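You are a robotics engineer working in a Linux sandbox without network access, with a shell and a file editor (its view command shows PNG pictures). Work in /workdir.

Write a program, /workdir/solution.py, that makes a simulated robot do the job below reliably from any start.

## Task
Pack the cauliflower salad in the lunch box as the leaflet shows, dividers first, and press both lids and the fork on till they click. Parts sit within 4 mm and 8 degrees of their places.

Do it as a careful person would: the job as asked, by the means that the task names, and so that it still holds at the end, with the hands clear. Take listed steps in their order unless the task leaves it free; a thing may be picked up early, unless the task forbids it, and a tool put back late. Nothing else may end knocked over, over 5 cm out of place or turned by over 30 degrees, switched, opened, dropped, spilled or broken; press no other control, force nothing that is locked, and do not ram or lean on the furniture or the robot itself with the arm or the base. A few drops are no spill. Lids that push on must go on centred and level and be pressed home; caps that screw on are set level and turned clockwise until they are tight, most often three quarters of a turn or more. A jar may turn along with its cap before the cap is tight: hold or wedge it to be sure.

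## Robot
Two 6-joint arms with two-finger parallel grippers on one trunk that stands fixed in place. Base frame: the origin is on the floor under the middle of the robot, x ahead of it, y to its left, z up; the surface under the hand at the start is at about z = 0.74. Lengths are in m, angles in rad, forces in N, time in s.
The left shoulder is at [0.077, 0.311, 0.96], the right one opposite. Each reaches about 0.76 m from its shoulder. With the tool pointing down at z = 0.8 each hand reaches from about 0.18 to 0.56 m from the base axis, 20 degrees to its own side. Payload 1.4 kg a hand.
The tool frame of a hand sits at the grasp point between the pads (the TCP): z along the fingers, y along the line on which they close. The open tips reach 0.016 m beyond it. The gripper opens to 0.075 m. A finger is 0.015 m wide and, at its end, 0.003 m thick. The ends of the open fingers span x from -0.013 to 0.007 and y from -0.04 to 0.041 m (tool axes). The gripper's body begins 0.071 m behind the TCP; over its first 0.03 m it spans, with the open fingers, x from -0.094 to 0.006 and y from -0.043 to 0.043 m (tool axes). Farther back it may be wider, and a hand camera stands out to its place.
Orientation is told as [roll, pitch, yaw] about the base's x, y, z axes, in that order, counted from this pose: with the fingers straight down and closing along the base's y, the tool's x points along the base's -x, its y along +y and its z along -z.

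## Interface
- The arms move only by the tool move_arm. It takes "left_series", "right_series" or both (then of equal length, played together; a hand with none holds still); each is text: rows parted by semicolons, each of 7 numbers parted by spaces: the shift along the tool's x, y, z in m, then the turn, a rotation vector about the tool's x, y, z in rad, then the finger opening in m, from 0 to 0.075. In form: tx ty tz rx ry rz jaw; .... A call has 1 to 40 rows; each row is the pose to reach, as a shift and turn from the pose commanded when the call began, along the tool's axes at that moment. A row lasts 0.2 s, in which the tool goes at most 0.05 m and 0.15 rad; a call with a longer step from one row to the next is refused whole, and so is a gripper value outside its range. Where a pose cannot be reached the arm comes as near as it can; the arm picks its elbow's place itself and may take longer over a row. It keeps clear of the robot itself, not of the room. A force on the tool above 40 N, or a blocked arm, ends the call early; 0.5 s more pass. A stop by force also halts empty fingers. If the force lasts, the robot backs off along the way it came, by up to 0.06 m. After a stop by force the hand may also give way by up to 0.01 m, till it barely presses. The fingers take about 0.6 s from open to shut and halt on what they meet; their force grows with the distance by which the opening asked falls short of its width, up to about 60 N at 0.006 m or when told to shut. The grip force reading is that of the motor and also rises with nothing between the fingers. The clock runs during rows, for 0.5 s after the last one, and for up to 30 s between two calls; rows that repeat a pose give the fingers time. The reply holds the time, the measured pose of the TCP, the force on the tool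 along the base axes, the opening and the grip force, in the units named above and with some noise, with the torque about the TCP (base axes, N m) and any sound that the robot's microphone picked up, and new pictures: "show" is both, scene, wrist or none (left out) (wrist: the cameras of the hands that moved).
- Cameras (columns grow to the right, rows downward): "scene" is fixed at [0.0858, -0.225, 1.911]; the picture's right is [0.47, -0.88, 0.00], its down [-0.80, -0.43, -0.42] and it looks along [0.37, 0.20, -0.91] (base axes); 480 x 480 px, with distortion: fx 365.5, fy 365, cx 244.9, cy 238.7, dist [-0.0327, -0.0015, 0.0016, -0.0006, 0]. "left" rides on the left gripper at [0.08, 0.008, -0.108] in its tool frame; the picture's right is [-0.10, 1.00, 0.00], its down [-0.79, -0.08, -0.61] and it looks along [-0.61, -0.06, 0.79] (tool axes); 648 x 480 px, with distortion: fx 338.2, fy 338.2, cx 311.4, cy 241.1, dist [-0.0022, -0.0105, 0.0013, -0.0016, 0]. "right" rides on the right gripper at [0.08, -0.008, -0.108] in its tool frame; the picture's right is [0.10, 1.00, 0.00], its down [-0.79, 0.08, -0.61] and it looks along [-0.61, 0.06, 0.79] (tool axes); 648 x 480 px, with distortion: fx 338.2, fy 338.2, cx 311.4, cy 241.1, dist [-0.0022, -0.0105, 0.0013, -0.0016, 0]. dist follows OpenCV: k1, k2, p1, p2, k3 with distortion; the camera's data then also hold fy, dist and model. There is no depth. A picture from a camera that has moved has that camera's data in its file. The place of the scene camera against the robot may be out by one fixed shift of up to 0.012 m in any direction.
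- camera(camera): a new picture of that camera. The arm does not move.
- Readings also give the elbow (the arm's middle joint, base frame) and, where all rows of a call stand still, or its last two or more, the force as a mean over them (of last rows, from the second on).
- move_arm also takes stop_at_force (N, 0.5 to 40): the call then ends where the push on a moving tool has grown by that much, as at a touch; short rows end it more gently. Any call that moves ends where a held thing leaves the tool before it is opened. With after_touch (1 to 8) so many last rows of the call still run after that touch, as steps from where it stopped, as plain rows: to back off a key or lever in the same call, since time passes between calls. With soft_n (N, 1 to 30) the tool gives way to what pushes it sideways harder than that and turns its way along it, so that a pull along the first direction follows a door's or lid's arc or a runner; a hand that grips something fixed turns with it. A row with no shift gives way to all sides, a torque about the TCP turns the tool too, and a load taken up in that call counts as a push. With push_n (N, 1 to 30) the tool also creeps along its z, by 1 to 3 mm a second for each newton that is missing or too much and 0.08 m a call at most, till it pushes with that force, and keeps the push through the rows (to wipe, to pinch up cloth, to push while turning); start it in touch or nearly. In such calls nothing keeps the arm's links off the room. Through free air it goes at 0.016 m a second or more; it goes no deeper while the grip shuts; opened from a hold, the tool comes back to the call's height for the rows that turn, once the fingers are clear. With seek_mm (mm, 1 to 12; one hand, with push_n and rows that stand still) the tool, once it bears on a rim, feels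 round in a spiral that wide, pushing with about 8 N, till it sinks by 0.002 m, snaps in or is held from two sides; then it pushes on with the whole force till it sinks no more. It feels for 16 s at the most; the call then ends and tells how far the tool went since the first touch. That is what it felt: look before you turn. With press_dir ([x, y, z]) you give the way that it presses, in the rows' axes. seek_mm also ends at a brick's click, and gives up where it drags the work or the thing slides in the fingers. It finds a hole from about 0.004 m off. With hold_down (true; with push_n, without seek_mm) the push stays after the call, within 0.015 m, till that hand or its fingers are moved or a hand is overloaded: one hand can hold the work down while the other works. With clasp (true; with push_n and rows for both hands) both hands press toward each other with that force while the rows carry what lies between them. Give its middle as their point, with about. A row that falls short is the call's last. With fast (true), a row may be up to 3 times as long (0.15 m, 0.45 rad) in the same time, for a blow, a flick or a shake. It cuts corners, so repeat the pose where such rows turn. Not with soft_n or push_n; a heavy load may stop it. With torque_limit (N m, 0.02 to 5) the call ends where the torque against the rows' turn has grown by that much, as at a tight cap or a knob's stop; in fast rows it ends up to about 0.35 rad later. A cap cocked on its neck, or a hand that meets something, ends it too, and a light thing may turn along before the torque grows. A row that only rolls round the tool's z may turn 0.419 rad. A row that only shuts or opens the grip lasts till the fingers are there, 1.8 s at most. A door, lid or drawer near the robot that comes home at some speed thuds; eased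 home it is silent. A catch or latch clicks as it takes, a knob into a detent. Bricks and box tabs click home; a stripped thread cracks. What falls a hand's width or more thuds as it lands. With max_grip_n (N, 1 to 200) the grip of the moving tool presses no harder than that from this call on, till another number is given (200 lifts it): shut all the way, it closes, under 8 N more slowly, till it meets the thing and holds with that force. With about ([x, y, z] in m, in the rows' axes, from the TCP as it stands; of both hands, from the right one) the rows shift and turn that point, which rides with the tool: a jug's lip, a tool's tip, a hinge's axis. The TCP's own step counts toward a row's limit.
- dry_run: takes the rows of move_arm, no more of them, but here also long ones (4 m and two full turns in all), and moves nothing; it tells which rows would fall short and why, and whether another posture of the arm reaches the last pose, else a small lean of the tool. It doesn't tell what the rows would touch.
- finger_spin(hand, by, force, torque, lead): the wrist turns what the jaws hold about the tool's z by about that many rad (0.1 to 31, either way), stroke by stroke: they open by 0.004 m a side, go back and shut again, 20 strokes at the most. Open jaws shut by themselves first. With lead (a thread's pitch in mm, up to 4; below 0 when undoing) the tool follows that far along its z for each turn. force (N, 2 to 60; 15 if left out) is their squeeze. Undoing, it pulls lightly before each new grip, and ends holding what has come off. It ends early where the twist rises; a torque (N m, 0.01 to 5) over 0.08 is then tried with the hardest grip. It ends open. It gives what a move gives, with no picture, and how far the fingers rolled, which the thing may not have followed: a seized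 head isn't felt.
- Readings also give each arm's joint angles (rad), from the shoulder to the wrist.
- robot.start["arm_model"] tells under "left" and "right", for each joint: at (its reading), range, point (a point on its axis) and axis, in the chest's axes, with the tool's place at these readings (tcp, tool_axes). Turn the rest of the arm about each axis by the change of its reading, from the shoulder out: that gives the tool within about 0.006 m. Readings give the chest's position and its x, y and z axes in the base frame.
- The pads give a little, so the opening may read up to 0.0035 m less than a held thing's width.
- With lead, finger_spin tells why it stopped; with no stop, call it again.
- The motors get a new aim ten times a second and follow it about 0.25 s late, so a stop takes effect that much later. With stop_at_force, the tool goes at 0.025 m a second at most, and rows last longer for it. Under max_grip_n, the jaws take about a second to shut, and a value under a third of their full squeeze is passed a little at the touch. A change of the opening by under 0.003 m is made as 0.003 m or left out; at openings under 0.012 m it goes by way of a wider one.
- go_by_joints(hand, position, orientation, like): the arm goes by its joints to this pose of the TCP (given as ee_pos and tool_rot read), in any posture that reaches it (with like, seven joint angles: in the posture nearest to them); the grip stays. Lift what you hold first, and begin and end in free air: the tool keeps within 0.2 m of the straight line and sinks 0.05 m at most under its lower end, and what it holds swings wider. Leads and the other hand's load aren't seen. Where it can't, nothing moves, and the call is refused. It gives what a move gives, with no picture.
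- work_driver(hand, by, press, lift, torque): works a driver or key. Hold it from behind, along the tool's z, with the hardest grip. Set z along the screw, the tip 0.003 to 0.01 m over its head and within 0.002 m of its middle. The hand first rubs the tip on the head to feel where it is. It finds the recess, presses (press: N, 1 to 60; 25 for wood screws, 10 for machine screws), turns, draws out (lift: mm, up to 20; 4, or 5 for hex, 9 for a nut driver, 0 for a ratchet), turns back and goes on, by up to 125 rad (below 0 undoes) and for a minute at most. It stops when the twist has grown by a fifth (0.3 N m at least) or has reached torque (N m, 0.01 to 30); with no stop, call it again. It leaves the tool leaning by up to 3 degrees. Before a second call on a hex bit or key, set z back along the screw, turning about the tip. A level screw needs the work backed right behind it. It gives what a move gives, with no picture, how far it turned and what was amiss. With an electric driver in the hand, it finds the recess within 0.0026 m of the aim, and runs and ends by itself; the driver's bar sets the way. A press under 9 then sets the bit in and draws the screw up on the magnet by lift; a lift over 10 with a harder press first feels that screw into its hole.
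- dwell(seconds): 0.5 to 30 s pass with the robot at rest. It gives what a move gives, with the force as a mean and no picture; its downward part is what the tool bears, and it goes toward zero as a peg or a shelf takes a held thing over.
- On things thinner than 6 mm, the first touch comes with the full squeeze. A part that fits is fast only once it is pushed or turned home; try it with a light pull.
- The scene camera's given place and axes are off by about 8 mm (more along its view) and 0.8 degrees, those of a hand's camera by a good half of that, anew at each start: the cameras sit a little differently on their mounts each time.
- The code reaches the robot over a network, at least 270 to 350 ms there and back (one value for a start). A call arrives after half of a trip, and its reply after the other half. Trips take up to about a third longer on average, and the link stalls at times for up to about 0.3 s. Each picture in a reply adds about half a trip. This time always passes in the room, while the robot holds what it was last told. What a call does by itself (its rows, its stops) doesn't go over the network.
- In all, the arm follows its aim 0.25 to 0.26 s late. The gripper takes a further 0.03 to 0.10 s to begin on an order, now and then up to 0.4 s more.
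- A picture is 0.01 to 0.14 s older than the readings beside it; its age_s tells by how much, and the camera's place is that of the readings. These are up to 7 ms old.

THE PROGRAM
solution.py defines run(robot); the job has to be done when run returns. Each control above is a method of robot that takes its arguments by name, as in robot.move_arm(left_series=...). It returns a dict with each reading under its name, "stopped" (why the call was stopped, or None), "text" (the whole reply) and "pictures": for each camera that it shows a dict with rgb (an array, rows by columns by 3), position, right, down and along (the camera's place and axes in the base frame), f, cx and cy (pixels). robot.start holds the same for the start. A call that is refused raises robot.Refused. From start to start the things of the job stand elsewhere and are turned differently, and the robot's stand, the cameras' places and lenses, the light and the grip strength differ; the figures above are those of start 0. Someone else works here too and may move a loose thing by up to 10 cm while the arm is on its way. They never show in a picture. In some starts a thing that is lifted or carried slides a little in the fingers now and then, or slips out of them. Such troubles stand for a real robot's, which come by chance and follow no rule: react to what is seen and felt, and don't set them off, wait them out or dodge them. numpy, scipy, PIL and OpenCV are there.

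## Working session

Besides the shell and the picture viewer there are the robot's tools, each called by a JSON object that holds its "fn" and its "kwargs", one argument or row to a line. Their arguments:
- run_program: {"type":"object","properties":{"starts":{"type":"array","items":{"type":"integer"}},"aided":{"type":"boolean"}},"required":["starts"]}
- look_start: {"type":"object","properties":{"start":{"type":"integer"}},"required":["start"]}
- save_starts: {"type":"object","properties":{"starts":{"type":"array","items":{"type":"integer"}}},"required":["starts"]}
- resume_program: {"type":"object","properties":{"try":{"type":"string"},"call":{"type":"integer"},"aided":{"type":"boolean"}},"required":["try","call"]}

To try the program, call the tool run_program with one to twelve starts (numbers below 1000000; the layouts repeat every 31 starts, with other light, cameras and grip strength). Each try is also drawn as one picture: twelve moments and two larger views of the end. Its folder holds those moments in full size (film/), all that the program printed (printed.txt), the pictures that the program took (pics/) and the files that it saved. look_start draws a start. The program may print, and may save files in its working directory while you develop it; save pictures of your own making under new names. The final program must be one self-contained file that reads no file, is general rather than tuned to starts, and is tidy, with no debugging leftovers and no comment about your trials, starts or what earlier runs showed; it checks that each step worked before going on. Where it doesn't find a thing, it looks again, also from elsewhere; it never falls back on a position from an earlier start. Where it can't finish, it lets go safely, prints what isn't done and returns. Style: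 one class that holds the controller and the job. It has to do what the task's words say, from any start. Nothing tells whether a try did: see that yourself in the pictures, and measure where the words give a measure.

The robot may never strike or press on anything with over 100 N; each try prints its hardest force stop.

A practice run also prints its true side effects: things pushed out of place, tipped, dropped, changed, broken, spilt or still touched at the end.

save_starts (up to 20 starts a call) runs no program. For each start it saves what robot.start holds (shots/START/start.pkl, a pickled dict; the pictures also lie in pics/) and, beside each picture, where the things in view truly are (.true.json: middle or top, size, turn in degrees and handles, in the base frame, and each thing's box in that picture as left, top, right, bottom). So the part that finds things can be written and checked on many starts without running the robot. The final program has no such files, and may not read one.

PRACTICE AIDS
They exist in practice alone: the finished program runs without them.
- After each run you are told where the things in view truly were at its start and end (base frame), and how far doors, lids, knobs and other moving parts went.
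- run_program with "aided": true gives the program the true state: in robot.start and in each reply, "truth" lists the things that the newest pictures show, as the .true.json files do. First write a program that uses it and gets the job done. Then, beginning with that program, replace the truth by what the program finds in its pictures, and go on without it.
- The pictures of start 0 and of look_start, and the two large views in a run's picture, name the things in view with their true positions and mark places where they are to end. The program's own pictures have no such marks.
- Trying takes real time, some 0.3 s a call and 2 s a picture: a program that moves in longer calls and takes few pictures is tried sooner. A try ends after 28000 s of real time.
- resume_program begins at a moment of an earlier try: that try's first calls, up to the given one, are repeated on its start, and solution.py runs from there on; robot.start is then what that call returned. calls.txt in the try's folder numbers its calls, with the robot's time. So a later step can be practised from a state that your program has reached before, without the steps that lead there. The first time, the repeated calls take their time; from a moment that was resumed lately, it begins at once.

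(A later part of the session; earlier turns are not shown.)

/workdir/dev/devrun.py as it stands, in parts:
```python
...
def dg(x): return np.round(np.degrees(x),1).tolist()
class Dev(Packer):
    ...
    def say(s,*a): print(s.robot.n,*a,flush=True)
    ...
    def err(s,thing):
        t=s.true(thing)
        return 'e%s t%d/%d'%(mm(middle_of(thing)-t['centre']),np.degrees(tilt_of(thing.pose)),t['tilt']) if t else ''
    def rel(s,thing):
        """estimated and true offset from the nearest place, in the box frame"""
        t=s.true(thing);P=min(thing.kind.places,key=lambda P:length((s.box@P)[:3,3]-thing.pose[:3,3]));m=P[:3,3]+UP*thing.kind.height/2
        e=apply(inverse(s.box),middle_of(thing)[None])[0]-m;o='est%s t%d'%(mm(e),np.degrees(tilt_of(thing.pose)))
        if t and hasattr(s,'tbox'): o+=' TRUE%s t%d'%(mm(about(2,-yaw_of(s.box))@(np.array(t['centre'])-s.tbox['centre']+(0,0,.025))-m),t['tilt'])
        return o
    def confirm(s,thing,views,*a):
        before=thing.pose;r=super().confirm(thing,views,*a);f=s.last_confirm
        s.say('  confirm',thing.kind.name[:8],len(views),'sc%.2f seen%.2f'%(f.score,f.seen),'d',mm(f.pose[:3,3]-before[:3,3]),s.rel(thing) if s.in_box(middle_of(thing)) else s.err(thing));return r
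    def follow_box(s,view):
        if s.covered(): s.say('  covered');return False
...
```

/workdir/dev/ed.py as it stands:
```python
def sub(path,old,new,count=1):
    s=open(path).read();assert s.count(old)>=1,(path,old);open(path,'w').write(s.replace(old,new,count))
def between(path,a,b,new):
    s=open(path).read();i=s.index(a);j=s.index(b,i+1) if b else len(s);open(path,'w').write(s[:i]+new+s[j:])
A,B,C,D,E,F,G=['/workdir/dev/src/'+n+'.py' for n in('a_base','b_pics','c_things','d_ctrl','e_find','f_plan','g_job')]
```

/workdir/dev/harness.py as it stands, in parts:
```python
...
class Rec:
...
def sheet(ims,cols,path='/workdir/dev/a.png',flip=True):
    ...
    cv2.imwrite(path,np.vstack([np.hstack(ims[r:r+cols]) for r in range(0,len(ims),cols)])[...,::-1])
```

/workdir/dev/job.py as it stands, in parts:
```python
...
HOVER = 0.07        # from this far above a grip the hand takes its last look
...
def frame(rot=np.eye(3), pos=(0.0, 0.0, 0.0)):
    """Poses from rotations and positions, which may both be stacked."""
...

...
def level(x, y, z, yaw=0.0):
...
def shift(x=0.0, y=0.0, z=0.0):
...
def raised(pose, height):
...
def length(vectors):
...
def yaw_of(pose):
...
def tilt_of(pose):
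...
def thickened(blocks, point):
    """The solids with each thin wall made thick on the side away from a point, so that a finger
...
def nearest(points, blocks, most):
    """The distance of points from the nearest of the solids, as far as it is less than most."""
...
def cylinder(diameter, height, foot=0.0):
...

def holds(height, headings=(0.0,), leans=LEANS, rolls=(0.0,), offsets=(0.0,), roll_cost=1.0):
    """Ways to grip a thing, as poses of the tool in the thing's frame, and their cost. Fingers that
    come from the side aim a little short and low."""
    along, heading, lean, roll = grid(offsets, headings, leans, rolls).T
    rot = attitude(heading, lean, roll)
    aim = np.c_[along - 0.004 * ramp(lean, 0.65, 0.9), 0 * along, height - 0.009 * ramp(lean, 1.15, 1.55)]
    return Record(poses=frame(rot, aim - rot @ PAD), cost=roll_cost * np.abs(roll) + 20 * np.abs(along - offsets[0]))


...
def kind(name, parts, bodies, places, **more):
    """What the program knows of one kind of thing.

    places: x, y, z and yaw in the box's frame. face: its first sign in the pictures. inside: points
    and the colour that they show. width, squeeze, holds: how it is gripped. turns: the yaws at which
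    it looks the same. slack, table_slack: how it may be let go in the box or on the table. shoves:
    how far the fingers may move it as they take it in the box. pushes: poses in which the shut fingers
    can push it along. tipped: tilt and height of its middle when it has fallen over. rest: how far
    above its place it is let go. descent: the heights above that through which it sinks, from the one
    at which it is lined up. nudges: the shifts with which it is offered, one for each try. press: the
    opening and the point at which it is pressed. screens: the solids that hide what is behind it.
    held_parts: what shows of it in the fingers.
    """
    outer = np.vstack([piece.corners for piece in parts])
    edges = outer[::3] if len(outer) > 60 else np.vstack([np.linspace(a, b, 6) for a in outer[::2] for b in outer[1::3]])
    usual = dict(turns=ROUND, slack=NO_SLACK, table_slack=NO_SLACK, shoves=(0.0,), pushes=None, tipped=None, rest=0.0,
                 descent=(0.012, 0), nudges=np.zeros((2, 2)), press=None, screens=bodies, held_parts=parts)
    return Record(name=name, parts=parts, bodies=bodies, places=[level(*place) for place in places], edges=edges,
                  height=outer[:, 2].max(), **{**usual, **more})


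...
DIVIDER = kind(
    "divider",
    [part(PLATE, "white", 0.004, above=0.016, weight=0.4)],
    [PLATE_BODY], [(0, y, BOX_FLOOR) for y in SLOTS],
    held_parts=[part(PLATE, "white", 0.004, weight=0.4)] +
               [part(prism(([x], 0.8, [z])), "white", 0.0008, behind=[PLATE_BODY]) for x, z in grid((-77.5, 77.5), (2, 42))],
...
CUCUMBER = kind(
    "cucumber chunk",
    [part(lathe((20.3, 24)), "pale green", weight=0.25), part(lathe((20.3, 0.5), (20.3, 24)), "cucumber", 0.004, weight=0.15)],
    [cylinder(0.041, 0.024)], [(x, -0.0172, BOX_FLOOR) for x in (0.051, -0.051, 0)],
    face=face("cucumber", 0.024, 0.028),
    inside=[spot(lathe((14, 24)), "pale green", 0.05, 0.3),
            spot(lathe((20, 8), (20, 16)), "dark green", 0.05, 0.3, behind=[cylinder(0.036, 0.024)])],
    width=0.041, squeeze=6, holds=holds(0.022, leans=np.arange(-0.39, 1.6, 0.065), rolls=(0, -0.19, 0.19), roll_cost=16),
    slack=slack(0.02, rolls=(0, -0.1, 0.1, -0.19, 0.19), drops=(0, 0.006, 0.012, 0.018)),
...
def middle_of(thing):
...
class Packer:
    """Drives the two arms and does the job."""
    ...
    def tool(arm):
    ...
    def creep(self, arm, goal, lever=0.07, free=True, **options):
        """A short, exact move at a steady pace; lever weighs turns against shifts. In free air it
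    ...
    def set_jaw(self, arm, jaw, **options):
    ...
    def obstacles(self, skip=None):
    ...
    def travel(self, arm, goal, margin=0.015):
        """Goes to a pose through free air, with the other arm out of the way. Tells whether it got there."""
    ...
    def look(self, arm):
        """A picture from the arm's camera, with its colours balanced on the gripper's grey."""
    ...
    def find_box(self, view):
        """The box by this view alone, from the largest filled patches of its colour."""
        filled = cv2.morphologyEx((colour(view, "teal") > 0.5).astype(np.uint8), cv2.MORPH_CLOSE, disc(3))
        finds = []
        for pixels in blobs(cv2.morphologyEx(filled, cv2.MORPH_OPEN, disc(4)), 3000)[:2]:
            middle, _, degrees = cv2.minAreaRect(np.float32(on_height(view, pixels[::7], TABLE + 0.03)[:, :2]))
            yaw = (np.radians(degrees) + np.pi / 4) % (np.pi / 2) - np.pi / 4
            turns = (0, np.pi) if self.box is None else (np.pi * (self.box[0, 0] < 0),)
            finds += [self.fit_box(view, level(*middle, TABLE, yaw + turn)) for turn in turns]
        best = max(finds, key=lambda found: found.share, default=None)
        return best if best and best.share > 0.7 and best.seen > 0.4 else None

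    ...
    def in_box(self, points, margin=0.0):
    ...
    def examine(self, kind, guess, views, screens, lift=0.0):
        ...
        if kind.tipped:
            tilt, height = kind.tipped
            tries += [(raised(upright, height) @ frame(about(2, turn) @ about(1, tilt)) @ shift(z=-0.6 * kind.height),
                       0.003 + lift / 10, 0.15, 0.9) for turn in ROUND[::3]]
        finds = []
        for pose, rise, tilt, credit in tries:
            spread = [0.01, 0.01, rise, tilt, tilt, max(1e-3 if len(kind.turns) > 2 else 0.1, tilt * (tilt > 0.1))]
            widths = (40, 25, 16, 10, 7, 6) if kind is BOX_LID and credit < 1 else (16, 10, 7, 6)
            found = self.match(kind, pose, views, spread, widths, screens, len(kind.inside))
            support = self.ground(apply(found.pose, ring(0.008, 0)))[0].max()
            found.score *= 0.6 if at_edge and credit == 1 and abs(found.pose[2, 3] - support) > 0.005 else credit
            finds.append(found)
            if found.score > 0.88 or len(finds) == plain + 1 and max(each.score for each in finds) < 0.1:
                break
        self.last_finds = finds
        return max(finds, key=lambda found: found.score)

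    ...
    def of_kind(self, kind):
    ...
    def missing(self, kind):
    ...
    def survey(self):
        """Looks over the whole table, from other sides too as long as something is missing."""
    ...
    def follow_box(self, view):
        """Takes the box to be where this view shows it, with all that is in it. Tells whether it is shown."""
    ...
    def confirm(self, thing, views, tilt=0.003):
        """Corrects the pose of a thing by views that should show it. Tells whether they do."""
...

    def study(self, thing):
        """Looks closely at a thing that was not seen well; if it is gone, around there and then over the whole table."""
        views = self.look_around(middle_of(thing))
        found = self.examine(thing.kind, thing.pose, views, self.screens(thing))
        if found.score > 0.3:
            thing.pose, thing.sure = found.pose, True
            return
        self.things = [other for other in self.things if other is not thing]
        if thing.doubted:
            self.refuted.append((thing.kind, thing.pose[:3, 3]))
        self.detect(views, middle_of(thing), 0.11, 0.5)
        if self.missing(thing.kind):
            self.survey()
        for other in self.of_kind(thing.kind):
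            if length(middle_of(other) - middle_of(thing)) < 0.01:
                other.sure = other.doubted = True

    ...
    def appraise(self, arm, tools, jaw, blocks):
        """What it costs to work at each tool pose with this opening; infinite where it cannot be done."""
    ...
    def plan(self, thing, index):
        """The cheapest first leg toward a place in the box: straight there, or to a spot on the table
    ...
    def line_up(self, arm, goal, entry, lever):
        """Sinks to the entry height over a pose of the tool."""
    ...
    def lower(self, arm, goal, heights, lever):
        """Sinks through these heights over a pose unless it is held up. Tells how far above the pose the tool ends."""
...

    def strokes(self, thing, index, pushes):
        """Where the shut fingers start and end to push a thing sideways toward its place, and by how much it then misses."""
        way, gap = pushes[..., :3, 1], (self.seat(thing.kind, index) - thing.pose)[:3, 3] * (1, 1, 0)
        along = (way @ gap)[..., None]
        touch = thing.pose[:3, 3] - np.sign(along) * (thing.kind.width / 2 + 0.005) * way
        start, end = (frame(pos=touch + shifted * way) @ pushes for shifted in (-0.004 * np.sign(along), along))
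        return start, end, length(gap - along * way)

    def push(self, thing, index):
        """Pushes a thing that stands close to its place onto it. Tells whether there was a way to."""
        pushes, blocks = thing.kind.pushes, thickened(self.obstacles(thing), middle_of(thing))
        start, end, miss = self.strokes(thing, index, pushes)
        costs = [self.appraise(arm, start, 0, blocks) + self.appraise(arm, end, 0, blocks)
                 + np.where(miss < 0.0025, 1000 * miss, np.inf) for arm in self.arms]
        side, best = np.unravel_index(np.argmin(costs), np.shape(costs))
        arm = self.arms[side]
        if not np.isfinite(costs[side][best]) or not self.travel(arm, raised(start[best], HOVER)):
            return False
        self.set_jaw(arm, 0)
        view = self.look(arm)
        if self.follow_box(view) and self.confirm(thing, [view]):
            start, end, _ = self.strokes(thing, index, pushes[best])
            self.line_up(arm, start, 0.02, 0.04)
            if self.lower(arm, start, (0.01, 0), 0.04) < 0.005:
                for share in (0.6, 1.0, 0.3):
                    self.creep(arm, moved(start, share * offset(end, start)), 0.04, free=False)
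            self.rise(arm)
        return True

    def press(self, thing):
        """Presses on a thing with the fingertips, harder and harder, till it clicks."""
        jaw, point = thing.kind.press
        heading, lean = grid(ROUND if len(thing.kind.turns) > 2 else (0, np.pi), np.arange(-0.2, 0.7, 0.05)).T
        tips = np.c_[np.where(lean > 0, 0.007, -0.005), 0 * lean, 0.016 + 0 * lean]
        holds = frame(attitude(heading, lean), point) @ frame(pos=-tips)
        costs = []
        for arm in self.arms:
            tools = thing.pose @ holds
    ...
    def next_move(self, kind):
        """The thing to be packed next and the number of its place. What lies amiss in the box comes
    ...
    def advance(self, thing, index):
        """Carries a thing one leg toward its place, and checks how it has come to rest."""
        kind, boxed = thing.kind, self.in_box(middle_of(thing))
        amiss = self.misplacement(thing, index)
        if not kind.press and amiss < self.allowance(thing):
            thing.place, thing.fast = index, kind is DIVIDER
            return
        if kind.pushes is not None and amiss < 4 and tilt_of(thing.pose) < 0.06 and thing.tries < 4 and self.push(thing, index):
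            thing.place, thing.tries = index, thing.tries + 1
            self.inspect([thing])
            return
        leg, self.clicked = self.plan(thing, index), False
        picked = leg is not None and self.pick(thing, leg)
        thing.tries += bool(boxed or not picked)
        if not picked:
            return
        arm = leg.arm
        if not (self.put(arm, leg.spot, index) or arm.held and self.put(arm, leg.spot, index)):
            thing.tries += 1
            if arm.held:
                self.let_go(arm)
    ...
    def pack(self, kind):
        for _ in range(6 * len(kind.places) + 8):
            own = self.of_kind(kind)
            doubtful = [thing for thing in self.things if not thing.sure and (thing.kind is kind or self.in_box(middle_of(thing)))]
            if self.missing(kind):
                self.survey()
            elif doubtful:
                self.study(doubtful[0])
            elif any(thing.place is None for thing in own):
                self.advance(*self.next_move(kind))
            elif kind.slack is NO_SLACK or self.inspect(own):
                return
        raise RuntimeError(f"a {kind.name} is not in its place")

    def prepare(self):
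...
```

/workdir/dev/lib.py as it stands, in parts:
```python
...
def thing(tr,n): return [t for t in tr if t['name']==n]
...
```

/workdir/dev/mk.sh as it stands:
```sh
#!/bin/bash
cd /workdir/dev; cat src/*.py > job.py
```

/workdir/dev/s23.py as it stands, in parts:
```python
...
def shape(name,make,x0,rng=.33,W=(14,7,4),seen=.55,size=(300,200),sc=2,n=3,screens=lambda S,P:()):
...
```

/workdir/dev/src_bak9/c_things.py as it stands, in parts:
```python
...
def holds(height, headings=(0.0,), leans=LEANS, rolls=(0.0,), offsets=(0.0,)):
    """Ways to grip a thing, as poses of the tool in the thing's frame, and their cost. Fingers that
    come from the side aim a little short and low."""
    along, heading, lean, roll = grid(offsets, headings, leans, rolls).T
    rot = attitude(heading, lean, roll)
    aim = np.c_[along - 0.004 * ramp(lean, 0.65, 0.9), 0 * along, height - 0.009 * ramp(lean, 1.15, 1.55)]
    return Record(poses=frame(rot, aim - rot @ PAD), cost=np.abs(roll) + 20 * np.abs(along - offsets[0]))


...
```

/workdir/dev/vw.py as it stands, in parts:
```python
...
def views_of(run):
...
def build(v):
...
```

```bash
cd /workdir/dev && cat > e_.py <<'E'
from ed import *
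sub(C,', roll_cost=1.0):','):')
sub(C,'cost=roll_cost * np.abs(roll) + 20','cost=np.abs(roll) + 20')
sub(C,', rolls=(0, -0.19, 0.19), roll_cost=16),','),')
sub(C,'behind=[cylinder(0.036, 0.024)]','behind=[cylinder(0.042, 0.024)]')
sub(C,'''poses in which the shut fingers
    can push it along.''','''poses in which the shut fingers
    can slide it along.''')
sub(E,'''        finds = []
        for pose, rise, tilt, credit in tries:''','''        finds = []
        spots = 1 if kind is CUCUMBER and self.in_box(middle) else len(kind.inside)     # its skin is too dark there
        for pose, rise, tilt, credit in tries:''')
sub(E,'widths, screens, len(kind.inside))','widths, screens, spots)')
between(F,'    def strokes(self','    def press(self','''    def side_strokes(self, thing, index):
        """Paths on which the backs of the shut fingers push a thing toward its place, and their cost."""
        way, gap = thing.kind.pushes[:, :3, 1], (self.seat(thing.kind, index) - thing.pose)[:3, 3] * (1, 1, 0)
        along = way @ gap
        side, miss = np.sign(along), length(gap - along[:, None] * way)
        stops = np.array([-0.004 * side, 0.4 * along, along, -0.001 * side]) - side * (thing.kind.width / 2 + 0.005)
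        return (frame(pos=thing.pose[:3, 3] + stops[..., None] * way) @ thing.kind.pushes,
                np.where(miss < 0.0025, 1000 * miss, np.inf))

    def top_strokes(self, thing, _):
        """Paths on which a fingertip on top of a thing draws it away from the wall, and their cost."""
        way = 0.028 * self.box[:3, 0] * np.sign((self.box - thing.pose)[:3, 3] @ self.box[:3, 0])
        free = nearest((middle_of(thing) + way)[None], self.obstacles(thing), 0.02)[0] > 0.015
        return frame(pos=thing.pose[:3, 3] + np.array([[0 * way], [way]])) @ thing.kind.pushes, 0 if free else np.inf

    def slide(self, thing, index, strokes):
        """Slides a thing over the box's floor on the best of these strokes. Tells whether there was one."""
        paths, extra = strokes(thing, index)
        blocks = thickened(self.obstacles(thing), middle_of(thing))
        costs = [2 * self.appraise(arm, paths, 0, blocks).max(0) + extra for arm in self.arms]
        side, best = np.unravel_index(np.argmin(costs), np.shape(costs))
        arm = self.arms[side]
        if not np.isfinite(costs[side][best]) or not self.travel(arm, raised(paths[0, best], HOVER)):
            return False
        self.set_jaw(arm, 0)
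        view = self.look(arm)
        if self.follow_box(view) and self.confirm(thing, [view]):
            start, *stops = strokes(thing, index)[0][:, best]
            self.line_up(arm, start, 0.02, 0.04)
            if self.lower(arm, start, (0.01, 0), 0.04) < 0.018:
                for stop in stops:
                    self.creep(arm, stop, 0.04, free=False)
                thing.pose = frame(pos=(self.tool(arm) - start)[:3, 3] * (1, 1, 0)) @ thing.pose
            self.rise(arm)
        thing.sure, thing.tries = False, thing.tries + 1
        return True

''')
between(G,'        if kind.pushes is not None and amiss','        picked = leg','''        slides = kind.pushes is not None and boxed and tilt_of(thing.pose) < 0.06 and thing.tries < 6
        if slides and amiss < 4 and self.slide(thing, index, self.side_strokes):
            return
        leg, self.clicked = self.plan(thing, index), False
        if slides and leg is None and self.slide(thing, index, self.top_strokes):
            return
''')
sub(G,'''            if self.missing(kind):
                self.survey()
''','''            if self.missing(kind):
                self.survey()
                if self.missing(kind):
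                    raise RuntimeError(f"a {kind.name} was not found")
''')
between('/workdir/dev/devrun.py','    def push(s','    def study(s','''    def slide(s,thing,index,strokes):
        s.say('SLIDE',strokes.__name__,s.rel(thing));r=super().slide(thing,index,strokes)
        s.say('  slid to',s.rel(thing).split(' TRUE')[0]) if r else s.say('  NO SLIDE')
        return r
''')
sub('/workdir/dev/devrun.py',"s.err(thing))\n    def inspect","s.rel(thing) if s.in_box(middle_of(thing)) else s.err(thing))\n    def inspect")
E
python e_.py && ./mk.sh && sed -n '/def advance/,/def allowance/p' job.py && cd .. && cat > solution.py <<'E'
import sys; sys.path.insert(0,'/workdir/dev')
from devrun import *
class T(Dev):
    off=None
    def seat(s,kind,index):
        P=super().seat(kind,index)
        return P if s.off is None else P@shift(*s.off)
def fix(p,t,idx):
    for _ in range(9):
        if t.place is None:
            if not t.sure:
                p.study(t);t=min(p.of_kind(CUCUMBER),key=lambda o:length(o.pose[:3,3]-t.pose[:3,3]))
            else: p.advance(t,idx)
    p.say('   RESULT',t.place,p.rel(t));return t
def run(robot):
    p=T(Rec(robot));p.prepare();p.pack(DIVIDER)
    for idx,offs in ((0,[(7,0),(7,1)]),(1,[(-7,0),(-7,-1)])):
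        t,i=p.next_move(CUCUMBER);t=fix(p,t,idx)
        for o in offs:
            p.say('=== displace',o);p.off=np.array(o)/1e3;t.place=None;t.tries=0
            p.slide(t,idx,p.side_strokes);p.off=None;t.tries=0;t=fix(p,t,idx)
    p.pack(CUCUMBER)
E
```

```text
    def advance(self, thing, index):
        """Carries a thing one leg toward its place, and checks how it has come to rest."""
        kind, boxed = thing.kind, self.in_box(middle_of(thing))
        amiss = self.misplacement(thing, index)
        if not kind.press and amiss < self.allowance(thing):
            thing.place, thing.fast = index, kind is DIVIDER
            return
        slides = kind.pushes is not None and boxed and tilt_of(thing.pose) < 0.06 and thing.tries < 6
        if slides and amiss < 4 and self.slide(thing, index, self.side_strokes):
            return
        leg, self.clicked = self.plan(thing, index), False
        if slides and leg is None and self.slide(thing, index, self.top_strokes):
            return
        picked = leg is not None and self.pick(thing, leg)
        thing.tries += bool(boxed or not picked)
        if not picked:
            return
        arm = leg.arm
        if not (self.put(arm, leg.spot, index) or arm.held and self.put(arm, leg.spot, index)):
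            thing.tries += 1
            if arm.held:
                self.let_go(arm)
        elif leg.spot is not None:
            thing.sure = self.confirm(thing, [self.look(arm)])
        elif kind.press:
            thing.place = index
            if not self.clicked and (kind is not FORK or self.inspect([thing])):
                self.press(thing)
            thing.fast = self.clicked
            if not thing.fast:
                thing.place, thing.sure = None, False
        else:
            view, thing.place = self.look(arm), index
            if not (self.follow_box(view) and self.confirm(thing, [view]) and self.misplacement(thing, index) < 0.6):
                self.inspect([thing])
            thing.fast = kind is DIVIDER and thing.place is not None
        if thing.fast:
            thing.pose = self.seat(kind, index)

    @staticmethod
    def allowance(thing):
```

{"fn": "run_program", "kwargs": {
  "starts": [38],
  "aided": true
}}

```text
start 38: the program ran to its end; ended at 1153 s after 465 calls; force stops 0; side effects: none; picture: runs/030_start38/film.png
truly, at the start (base frame, m): lunch box middle [0.553, 0.072, 0.765], turned -90.0 degrees; divider middle [0.412, -0.215, 0.767], turned -103.0 degrees; divider middle [0.455, -0.225, 0.767], turned -103.0 degrees; raw floret middle [0.522, 0.483, 0.765], turned -90.0 degrees; raw floret middle [0.704, 0.39, 0.765], turned 101.0 degrees; raw floret middle [0.674, 0.483, 0.765], turned 4.0 degrees; raw floret middle [0.443, 0.569, 0.757], turned 85.0 degrees; raw floret middle [0.592, 0.583, 0.757], turned -68.0 degrees; raw floret middle [0.48, 0.232, 0.757], turned -24.0 degrees; cucumber chunk middle [0.497, 0.418, 0.76], turned -10.0 degrees; cucumber chunk middle [0.462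, 0.502, 0.752], turned 157.0 degrees; cucumber chunk middle [0.593, 0.255, 0.752], turned -61.0 degrees; sweet corn cup middle [0.402, 0.234, 0.759], turned 11.0 degrees; dressing pot middle [0.423, 0.397, 0.758], turned 93.0 degrees; dressing pot lid middle [0.363, 0.515, 0.746], turned -149.0 degrees; lunch box lid middle [0.642, -0.277, 0.754], turned -89.0 degrees
truly, at the end (base frame, m): lunch box middle [0.543, -0.009, 0.765], turned -90.0 degrees; divider middle [0.542, 0.03, 0.745], turned 180.0 degrees; divider middle [0.542, -0.025, 0.745], turned 180.0 degrees; raw floret middle [0.522, 0.483, 0.765], turned -90.0 degrees; raw floret middle [0.704, 0.39, 0.765], turned 101.0 degrees; raw floret middle [0.674, 0.483, 0.765], turned 4.0 degrees; raw floret middle [0.443, 0.569, 0.757], turned 85.0 degrees; raw floret middle [0.592, 0.583, 0.757], turned -68.0 degrees; raw floret middle [0.48, 0.232, 0.757], turned -24.0 degrees; cucumber chunk middle [0.592, 0.009, 0.759], turned 141.0 degrees; cucumber chunk middle [0.541, 0.009, 0.759], turned 111.0 degrees; cucumber chunk middle [0.492, 0.006, 0.759], turned -124.0 degrees; sweet corn cup middle [0.402, 0.234, 0.759], turned 11.0 degrees; dressing pot middle [0.423, 0.397, 0.758], turned 93.0 degrees; dressing pot lid middle [0.363, 0.515, 0.746], turned -149.0 degrees; lunch box lid middle [0.642, -0.277, 0.754], turned -89.0 degrees
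n [-2.3, -1.5, -0.8] [0.5, 0.6, -0.4] att [65.0, 37.0, 0.0] F [-3.0, -2.0, 2.0]
371   slid to est[1.3, -1.2, 3.0] t0
371 STUDY cucumber chunk [0.595 0.01 ]
378   studied [0.94] est[3.1, -1.8, 2.5] t0 TRUE[2.9, -0.4, 3.0] t0
378 SLIDE side_strokes est[3.1, -1.8, 2.5] t0 TRUE[2.9, -0.4, 3.0] t0
382   confirm cucumber 1 sc0.93 seen0.69 d [-0.0, -1.1, 0.5] est[3.1, -0.7, 3.0] t0 TRUE[3.0, -0.8, 3.0] t0
391   down [0.3, 0.6, -1.4] [0.7, 0.0, 0.1] att [70.0, 30.0, -0.0] F [9.0, 4.0, -0.0]
395   slid to est[-0.5, -0.0, 3.0] t0
395 STUDY cucumber chunk [0.6   0.012]
402   studied [0.95] est[3.1, -1.7, 3.1] t0 TRUE[1.9, -0.4, 3.0] t0
402    RESULT 1 est[3.1, -1.7, 3.1] t0 TRUE[1.9, -0.4, 3.0] t0
402 === displace (-7, 0)
402 SLIDE side_strokes est[3.1, -1.7, 3.1] t0 TRUE[1.9, -0.4, 3.0] t0
402   NO SLIDE
402 SLIDE side_strokes est[3.1, -1.7, 3.1] t0 TRUE[1.9, -0.4, 3.0] t0
406   confirm cucumber 1 sc0.96 seen0.65 d [0.4, -1.2, 0.4] est[2.7, -0.5, 3.5] t0 TRUE[2.0, -0.8, 3.0] t0
414   down [2.1, 1.3, 1.1] [1.1, -0.5, 0.1] att [65.0, 37.0, 0.0] F [-8.0, -5.0, 1.0]
418   slid to est[-0.4, 0.8, 3.5] t0
418 STUDY cucumber chunk [0.596 0.009]
425   studied [0.94] est[2.2, -1.3, 2.4] t0 TRUE[2.0, -0.8, 3.0] t0
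425    RESULT 1 est[2.2, -1.3, 2.4] t0 TRUE[2.0, -0.8, 3.0] t0
425 === displace (-7, -1)
425 SLIDE side_strokes est[2.2, -1.3, 2.4] t0 TRUE[2.0, -0.8, 3.0] t0
425   NO SLIDE
425    RESULT 1 est[2.2, -1.3, 2.4] t0 TRUE[2.0, -0.8, 3.0] t0
425 PICK cucumber chunk [0.459 0.504] left cost2.9 direct
427   confirm cucumber 1 sc0.99 seen1.00 d [1.9, 0.0, 0.4] e[-1.4, 2.2, 0.5] t0/0
434   down [0.1, 0.5, 0.6] [0.3, -0.7, 0.2] att [-15.0, 30.0, -0.0] F [1.0, 0.0, 2.0]
438   grip sc0.80 seen0.69 w 39.8 d [0.6, -0.1, 0.5] [-0.0, 0.0, 0.0] e[2.8, -0.2, -0.4] t5/5
447   down [-0.7, 0.3, -1.5] [-0.5, -0.7, -0.1] att [-64.0, 30.0, 6.0] F [-0.0, 1.0, 2.0]
450   let go est[1.4, 0.6, 14.9] t5 F [-9.0, 5.0, 0.0]
453   confirm cucumber 1 sc0.75 seen0.74 d [-1.3, -2.6, 1.0] est[1.3, 2.6, 1.0] t0 TRUE[2.1, -0.8, 3.0] t0
453 INSPECT 1
459   confirm cucumber 3 sc0.82 seen0.81 d [-0.2, 2.0, 1.7] est[1.7, 0.5, 2.7] t1 TRUE[2.2, -0.8, 3.0] t0
459 INSPECT 3
465   confirm cucumber 3 sc0.90 seen0.81 d [-0.3, 0.4, 0.4] est[2.0, 0.1, 3.1] t0 TRUE[2.1, -0.8, 3.0] t0
465   confirm cucumber 3 sc0.79 seen0.71 d [0.6, -0.3, -0.4] est[-0.2, 2.7, 3.0] t1 TRUE[0.1, 2.5, 3.0] t0
465   confirm cucumber 3 sc0.93 seen0.73 d [0.1, -0.5, 0.1] est[2.0, -0.8, 2.5] t0 TRUE[2.1, -1.1, 3.0] t0
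465 DONE cucumber chunk
```

```bash
cd /workdir && cut -c1-220 runs/030_start38/printed.txt | head -130
```

```text
74 SURVEY
93   missing [] unsure ['floret']
93 PICK divider [ 0.457 -0.224] right cost0.1 direct
95   confirm divider 1 sc1.00 seen0.85 d [-0.1, -1.0, -0.1] e[1.9, -0.4, -0.5] t0/0
103   down [-0.6, -0.7, 0.3] [-0.9, -0.1, -0.0] att [77.0, 22.0, -0.0] F [0.0, 0.0, 2.0]
107   grip sc0.92 seen0.41 w 2.0 d [0.8, 0.0, 0.6] [-0.1, -0.4, -0.1] e[2.3, 0.1, 0.3] t0/0
111   grip sc0.92 seen0.41 w 2.0 d [0.1, 0.0, 0.3] [-0.1, 0.2, 0.0] e[2.1, -0.6, -2.0] t0/0
117   down [-0.9, 0.1, 1.2] [0.0, 0.3, 0.1] att [-0.0, 21.0, -0.0] F [-0.0, -0.0, 4.0]
117   let go est[1.0, -0.2, 1.1] t0 F [-0.0, -0.0, 4.0]
120   confirm divider 1 sc0.97 seen0.79 d [-1.2, 0.5, -0.1] est[1.2, -0.5, -0.1] t0 TRUE[-0.1, -0.5, 0.0] t0
120 PICK divider [ 0.414 -0.215] right cost0.5 direct
122   confirm divider 1 sc1.00 seen0.83 d [0.1, -1.0, -0.1] e[1.9, -1.1, -0.4] t0/0
129   down [-0.9, -0.5, -0.6] [-0.5, 0.4, 0.0] att [78.0, 30.0, -0.0] F [0.0, 1.0, 3.0]
133   grip sc0.90 seen0.41 w 2.0 d [0.3, -0.0, 0.7] [-0.1, -0.5, -0.1] e[1.9, -0.0, 0.8] t1/1
139   grip sc0.90 seen0.40 w 2.0 d [0.3, 0.0, -0.1] [-0.1, 0.2, -0.0] e[3.4, -0.0, 2.8] t0/1
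147   down [-0.5, 0.5, 0.8] [-0.0, 0.0, 0.2] att [0.0, 29.0, 0.0] F [0.0, 1.0, 2.0]
147   let go est[0.5, -0.5, 0.8] t0 F [0.0, 1.0, 2.0]
150   confirm divider 1 sc0.52 seen0.87 d [0.1, 6.9, 0.1] est[-0.1, -6.9, 0.1] t0 TRUE[-1.1, 7.0, -21.0] t90
150 INSPECT 1
157   confirm divider 3 sc0.44 seen0.82 d [-0.5, -5.2, 0.8] est[0.3, -1.5, 0.9] t0 TRUE[-1.0, 7.0, -21.0] t90
157 DONE divider
157 PICK cucumber chunk [0.594 0.256] left cost4.4 direct
159   confirm cucumber 1 sc0.98 seen1.00 d [0.1, 0.8, 0.9] e[1.1, 2.2, -1.0] t0/0
170   down [4.2, -0.3, 1.4] [0.2, -0.4, 0.5] att [0.0, 22.0, -0.0] F [-9.0, 1.0, 1.0]
174   grip sc0.82 seen0.69 w 39.8 d [0.2, -0.2, 0.1] [-0.0, 0.2, 0.0] e[2.3, -0.8, -0.0] t5/6
181   box sh0.37 seen0.55 d [-0.9, 2.2, 0.1] 0.3 z 0.0 e [0.9, 0.3]
182   down [0.1, -0.1, 2.2] [-1.7, 0.8, 0.1] att [-57.0, 22.0, -6.0] F [1.0, -1.0, 2.0]
184   let go est[-1.2, -1.1, 21.2] t5 F [-5.0, 3.0, 0.0]
187   confirm cucumber 1 sc0.62 seen0.76 d [1.3, -2.2, 0.8] est[-1.3, 2.2, 0.8] t0 TRUE[-0.2, 0.6, 3.0] t0
187 INSPECT 1
193   confirm cucumber 3 sc0.82 seen0.72 d [-1.1, 0.5, 2.8] est[-0.2, 1.5, 3.7] t0 TRUE[-0.1, 0.7, 3.0] t0
193 SLIDE side_strokes est[-0.2, 1.5, 3.7] t0 TRUE[-0.1, 0.7, 3.0] t0
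197   confirm cucumber 1 sc0.74 seen0.69 d [0.9, 0.6, 0.7] est[-1.1, 0.9, 4.4] t0 TRUE[-0.1, 0.9, 3.0] t0
207   down [-2.0, -1.5, 1.1] [-0.1, 1.0, 0.2] att [90.0, 22.0, 0.0] F [-7.0, -5.0, 0.0]
211   slid to est[-4.4, -3.2, 4.3] t0
211 STUDY cucumber chunk [0.499 0.014]
218   studied [0.93] est[-0.0, 2.3, 3.5] t0 TRUE[0.0, 1.3, 3.0] t0
218    RESULT 0 est[-0.0, 2.3, 3.5] t0 TRUE[0.0, 1.3, 3.0] t0
218 === displace (7, 0)
218 SLIDE side_strokes est[-0.0, 2.3, 3.5] t0 TRUE[0.0, 1.3, 3.0] t0
222   confirm cucumber 1 sc0.95 seen0.64 d [0.9, 0.0, 0.5] est[-0.9, 2.3, 4.1] t0 TRUE[-0.1, 0.9, 3.0] t0
231   down [2.1, 0.9, 6.2] [0.6, 0.4, -0.2] att [85.0, 22.0, 0.0] F [-5.0, -3.0, 1.0]
235   slid to est[2.9, 2.9, 4.1] t0
235 STUDY cucumber chunk [0.49  0.008]
242   studied [0.93] est[0.3, 2.4, 3.2] t0 TRUE[0.9, 2.0, 3.0] t0
242    RESULT 0 est[0.3, 2.4, 3.2] t0 TRUE[0.9, 2.0, 3.0] t0
242 === displace (7, 1)
242 SLIDE side_strokes est[0.3, 2.4, 3.2] t0 TRUE[0.9, 2.0, 3.0] t0
246   confirm cucumber 1 sc0.96 seen0.66 d [0.6, 0.5, 0.7] est[-0.3, 1.9, 3.9] t0 TRUE[0.9, 1.9, 3.0] t0
256   down [-2.0, -1.3, -6.3] [-0.3, 0.7, -0.3] att [90.0, 22.0, 0.0] F [3.0, 1.0, -3.0]
260   slid to est[3.6, 2.0, 3.9] t0
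260 STUDY cucumber chunk [0.49  0.009]
267   studied [0.96] est[0.4, 2.5, 3.4] t0 TRUE[0.8, 1.7, 3.0] t0
267    RESULT 0 est[0.4, 2.5, 3.4] t0 TRUE[0.8, 1.7, 3.0] t0
267 PICK cucumber chunk [0.495 0.419] left cost3.3 [ 0.4  -0.04]
269   confirm cucumber 1 sc0.96 seen1.00 d [0.5, 0.6, -0.6] e[-1.5, 1.8, -0.9] t0/0
279   down [-0.6, 0.5, -0.8] [-0.0, 0.2, -0.1] att [120.0, -19.0, -0.0] F [0.0, -1.0, 2.0]
285   grip sc0.66 seen0.69 w 39.9 d [0.1, 0.1, -0.0] [0.0, -0.4, 0.0] e[2.4, -0.8, 0.2] t0/0
291   down [0.2, -0.2, 0.3] [-1.0, 0.8, -0.4] att [-150.0, -19.0, 0.0] F [1.0, -2.0, 3.0]
294   confirm cucumber 1 sc0.78 seen1.00 d [-0.1, -0.4, 0.4] e[1.8, -0.4, 0.4] t0/0
294 PICK cucumber chunk [ 0.397 -0.04 ] right cost1.8 direct
298   confirm cucumber 1 sc0.97 seen1.00 d [-1.6, -1.0, 0.1] e[0.2, -1.4, 0.5] t0/0
305   down [0.3, 0.2, 0.2] [0.0, 0.4, 0.1] att [15.0, 30.0, 0.0] F [-0.0, -0.0, 2.0]
309   grip sc0.85 seen0.71 w 40.6 d [0.6, 0.1, 1.2] [0.0, 0.0, -0.0] e[4.6, -0.1, -0.2] t10/11
319   down [-2.0, -0.0, 0.3] [-0.1, 0.2, 0.1] att [82.0, 29.0, -12.0] F [-6.0, -3.0, 1.0]
320   let go est[3.0, -0.2, 6.1] t10 F [-6.0, -3.0, 1.0]
323   confirm cucumber 1 sc0.78 seen0.71 d [-4.0, 3.6, 1.1] est[4.0, -3.6, 1.1] t0 TRUE[5.0, -1.8, 3.0] t0
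323 INSPECT 1
330   confirm cucumber 3 sc0.94 seen0.86 d [-1.0, -1.1, 1.7] est[5.2, -2.4, 2.7] t0 TRUE[5.0, -1.7, 3.0] t0
330 SLIDE side_strokes est[5.2, -2.4, 2.7] t0 TRUE[5.0, -1.7, 3.0] t0
334   confirm cucumber 1 sc0.83 seen0.69 d [0.3, -0.9, 0.3] est[4.9, -1.6, 3.1] t0 TRUE[5.0, -1.8, 3.0] t0
342   down [0.0, 1.0, 0.8] [0.0, -0.6, 0.1] att [65.0, 37.0, 0.0] F [1.0, 0.0, 2.0]
346   slid to est[3.5, 0.5, 3.1] t0
346 STUDY cucumber chunk [0.592 0.009]
353   studied [0.94] est[4.2, -1.5, 2.6] t0 TRUE[4.0, -0.8, 3.0] t0
353 SLIDE side_strokes est[4.2, -1.5, 2.6] t0 TRUE[4.0, -0.8, 3.0] t0
357   confirm cucumber 1 sc0.87 seen0.67 d [0.2, 0.7, 0.4] est[4.0, -2.2, 3.0] t0 TRUE[4.0, -0.8, 3.0] t0
367   down [-2.3, -1.5, -0.8] [0.5, 0.6, -0.4] att [65.0, 37.0, 0.0] F [-3.0, -2.0, 2.0]
371   slid to est[1.3, -1.2, 3.0] t0
371 STUDY cucumber chunk [0.595 0.01 ]
378   studied [0.94] est[3.1, -1.8, 2.5] t0 TRUE[2.9, -0.4, 3.0] t0
378 SLIDE side_strokes est[3.1, -1.8, 2.5] t0 TRUE[2.9, -0.4, 3.0] t0
382   confirm cucumber 1 sc0.93 seen0.69 d [-0.0, -1.1, 0.5] est[3.1, -0.7, 3.0] t0 TRUE[3.0, -0.8, 3.0] t0
391   down [0.3, 0.6, -1.4] [0.7, 0.0, 0.1] att [70.0, 30.0, -0.0] F [9.0, 4.0, -0.0]
395   slid to est[-0.5, -0.0, 3.0] t0
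395 STUDY cucumber chunk [0.6   0.012]
402   studied [0.95] est[3.1, -1.7, 3.1] t0 TRUE[1.9, -0.4, 3.0] t0
402    RESULT 1 est[3.1, -1.7, 3.1] t0 TRUE[1.9, -0.4, 3.0] t0
402 === displace (-7, 0)
402 SLIDE side_strokes est[3.1, -1.7, 3.1] t0 TRUE[1.9, -0.4, 3.0] t0
402   NO SLIDE
402 SLIDE side_strokes est[3.1, -1.7, 3.1] t0 TRUE[1.9, -0.4, 3.0] t0
406   confirm cucumber 1 sc0.96 seen0.65 d [0.4, -1.2, 0.4] est[2.7, -0.5, 3.5] t0 TRUE[2.0, -0.8, 3.0] t0
414   down [2.1, 1.3, 1.1] [1.1, -0.5, 0.1] att [65.0, 37.0, 0.0] F [-8.0, -5.0, 1.0]
418   slid to est[-0.4, 0.8, 3.5] t0
418 STUDY cucumber chunk [0.596 0.009]
425   studied [0.94] est[2.2, -1.3, 2.4] t0 TRUE[2.0, -0.8, 3.0] t0
425    RESULT 1 est[2.2, -1.3, 2.4] t0 TRUE[2.0, -0.8, 3.0] t0
425 === displace (-7, -1)
425 SLIDE side_strokes est[2.2, -1.3, 2.4] t0 TRUE[2.0, -0.8, 3.0] t0
425   NO SLIDE
425    RESULT 1 est[2.2, -1.3, 2.4] t0 TRUE[2.0, -0.8, 3.0] t0
425 PICK cucumber chunk [0.459 0.504] left cost2.9 direct
427   confirm cucumber 1 sc0.99 seen1.00 d [1.9, 0.0, 0.4] e[-1.4, 2.2, 0.5] t0/0
434   down [0.1, 0.5, 0.6] [0.3, -0.7, 0.2] att [-15.0, 30.0, -0.0] F [1.0, 0.0, 2.0]
438   grip sc0.80 seen0.69 w 39.8 d [0.6, -0.1, 0.5] [-0.0, 0.0, 0.0] e[2.8, -0.2, -0.4] t5/5
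447   down [-0.7, 0.3, -1.5] [-0.5, -0.7, -0.1] att [-64.0, 30.0, 6.0] F [-0.0, 1.0, 2.0]
450   let go est[1.4, 0.6, 14.9] t5 F [-9.0, 5.0, 0.0]
453   confirm cucumber 1 sc0.75 seen0.74 d [-1.3, -2.6, 1.0] est[1.3, 2.6, 1.0] t0 TRUE[2.1, -0.8, 3.0] t0
453 INSPECT 1
459   confirm cucumber 3 sc0.82 seen0.81 d [-0.2, 2.0, 1.7] est[1.7, 0.5, 2.7] t1 TRUE[2.2, -0.8, 3.0] t0
459 INSPECT 3
465   confirm cucumber 3 sc0.90 seen0.81 d [-0.3, 0.4, 0.4] est[2.0, 0.1, 3.1] t0 TRUE[2.1, -0.8, 3.0] t0
465   confirm cucumber 3 sc0.79 seen0.71 d [0.6, -0.3, -0.4] est[-0.2, 2.7, 3.0] t1 TRUE[0.1, 2.5, 3.0] t0
465   confirm cucumber 3 sc0.93 seen0.73 d [0.1, -0.5, 0.1] est[2.0, -0.8, 2.5] t0 TRUE[2.1, -1.1, 3.0] t0
465 DONE cucumber chunk
```

View /workdir/runs/030_start38/film.png

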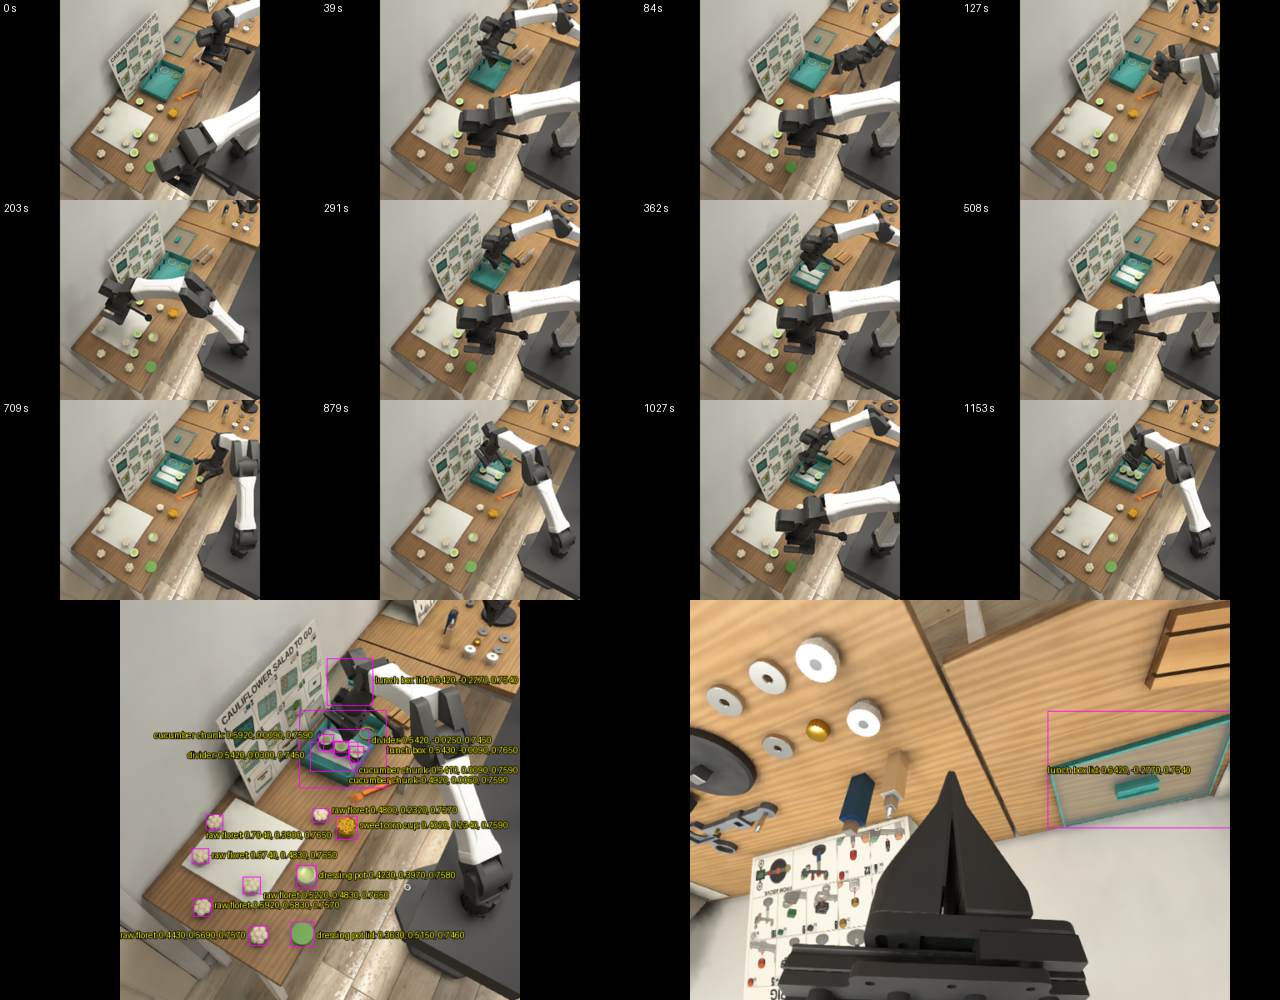

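```bash
cd /workdir/dev && cat > s84.py <<'E'
from vw import *
run='030_start38';V=views_of(run)
ims=[]
for v in V[:26]:
    view=build(v);tb=[t for t in v.reply.get('truth',[]) if t['name']=='lunch box']
    p=Packer.__new__(Packer);o=[]
    for b in (np.eye(4),level(0,0,0,np.pi)):
        p.box=b;f=p.find_box(view)
        if f:
            r=fit([view],f.pose,BOX_RINGS,[1e-4]*6,(3,))
            o.append('%s sh%.2f seen%.2f rings sh%.2f vis%d'%(f.pose[:2,3].round(3),f.share,f.seen,r.share,r.visible))
        else: o.append(None)
    print(v.n,v.side,tb and np.round(tb[0]['centre'],3),None if v.box is None else dg(yaw_of(v.box)),o)
    if len(ims)<4: ims.append(view.image)
sheet(ims,2)
E
OMP_NUM_THREADS=1 python s84.py
```

```text
3 right [0.553 0.072 0.765] None ['[0.581 0.1  ] sh0.73 seen0.80 rings sh0.56 vis32', None]
5 right [0.553 0.072 0.765] None [None, None]
7 right [0.553 0.072 0.765] None [None, '[0.594 0.102] sh0.74 seen0.50 rings sh0.00 vis2']
9 right [0.553 0.072 0.765] 178.7 [None, None]
11 right [ 0.545 -0.009  0.765] 178.7 [None, None]
13 right [ 0.545 -0.009  0.765] 178.7 [None, None]
15 right [ 0.545 -0.009  0.765] 178.7 [None, None]
17 right [ 0.545 -0.009  0.765] 178.7 [None, None]
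19 right [ 0.545 -0.009  0.765] 178.7 [None, None]
21 right [ 0.545 -0.009  0.765] 178.7 ['[0.593 0.08 ] sh0.72 seen0.73 rings sh0.00 vis11', None]
23 right [ 0.545 -0.009  0.765] 178.7 [None, None]
25 right [ 0.545 -0.009  0.765] 178.7 [None, None]
27 right [ 0.545 -0.009  0.765] 178.7 [None, None]
29 right [ 0.545 -0.009  0.765] 178.7 ['[0.588 0.059] sh0.70 seen0.59 rings sh0.00 vis9', None]
31 right [ 0.545 -0.009  0.765] 178.7 [None, None]
33 right [ 0.545 -0.009  0.765] 178.7 [None, None]
35 right [ 0.545 -0.009  0.765] 178.7 ['[0.553 0.018] sh0.92 seen0.72 rings sh1.00 vis17', '[0.553 0.018] sh0.70 seen0.82 rings sh0.00 vis32']
37 right [ 0.545 -0.009  0.765] 178.7 ['[0.547 0.019] sh0.96 seen0.78 rings sh0.98 vis24', '[0.547 0.019] sh0.73 seen0.84 rings sh0.04 vis32']
39 right [ 0.545 -0.009  0.765] -179.5 ['[ 0.545 -0.005] sh0.98 seen0.90 rings sh0.93 vis17', '[ 0.545 -0.005] sh0.85 seen0.98 rings sh0.30 vis33']
41 right [ 0.545 -0.009  0.765] 179.6 ['[ 0.54  -0.005] sh0.90 seen0.82 rings sh0.99 vis17', None]
43 right [ 0.545 -0.009  0.765] 179.5 ['[ 0.547 -0.005] sh0.89 seen0.86 rings sh1.00 vis16', '[ 0.547 -0.005] sh0.79 seen0.86 rings sh0.18 vis16']
46 left [ 0.545 -0.009  0.765] 180.0 ['[ 0.534 -0.002] sh0.94 seen0.88 rings sh1.00 vis31', '[ 0.533 -0.002] sh0.74 seen0.84 rings sh0.00 vis27']
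48 left [ 0.545 -0.009  0.765] 179.7 ['[ 0.552 -0.012] sh0.80 seen1.00 rings sh1.00 vis32', None]
50 left [ 0.545 -0.009  0.765] 179.7 ['[ 0.549 -0.01 ] sh0.96 seen0.94 rings sh0.92 vis22', '[ 0.549 -0.01 ] sh0.85 seen0.94 rings sh0.24 vis22']
52 left [ 0.545 -0.009  0.765] 179.5 ['[ 0.548 -0.008] sh0.96 seen0.98 rings sh1.00 vis32', '[ 0.549 -0.021] sh0.77 seen0.81 rings sh0.00 vis0']
54 left [ 0.545 -0.009  0.765] 179.7 ['[ 0.548 -0.009] sh0.91 seen0.84 rings sh1.00 vis16', '[ 0.548 -0.009] sh0.82 seen0.84 rings sh0.20 vis16']
```

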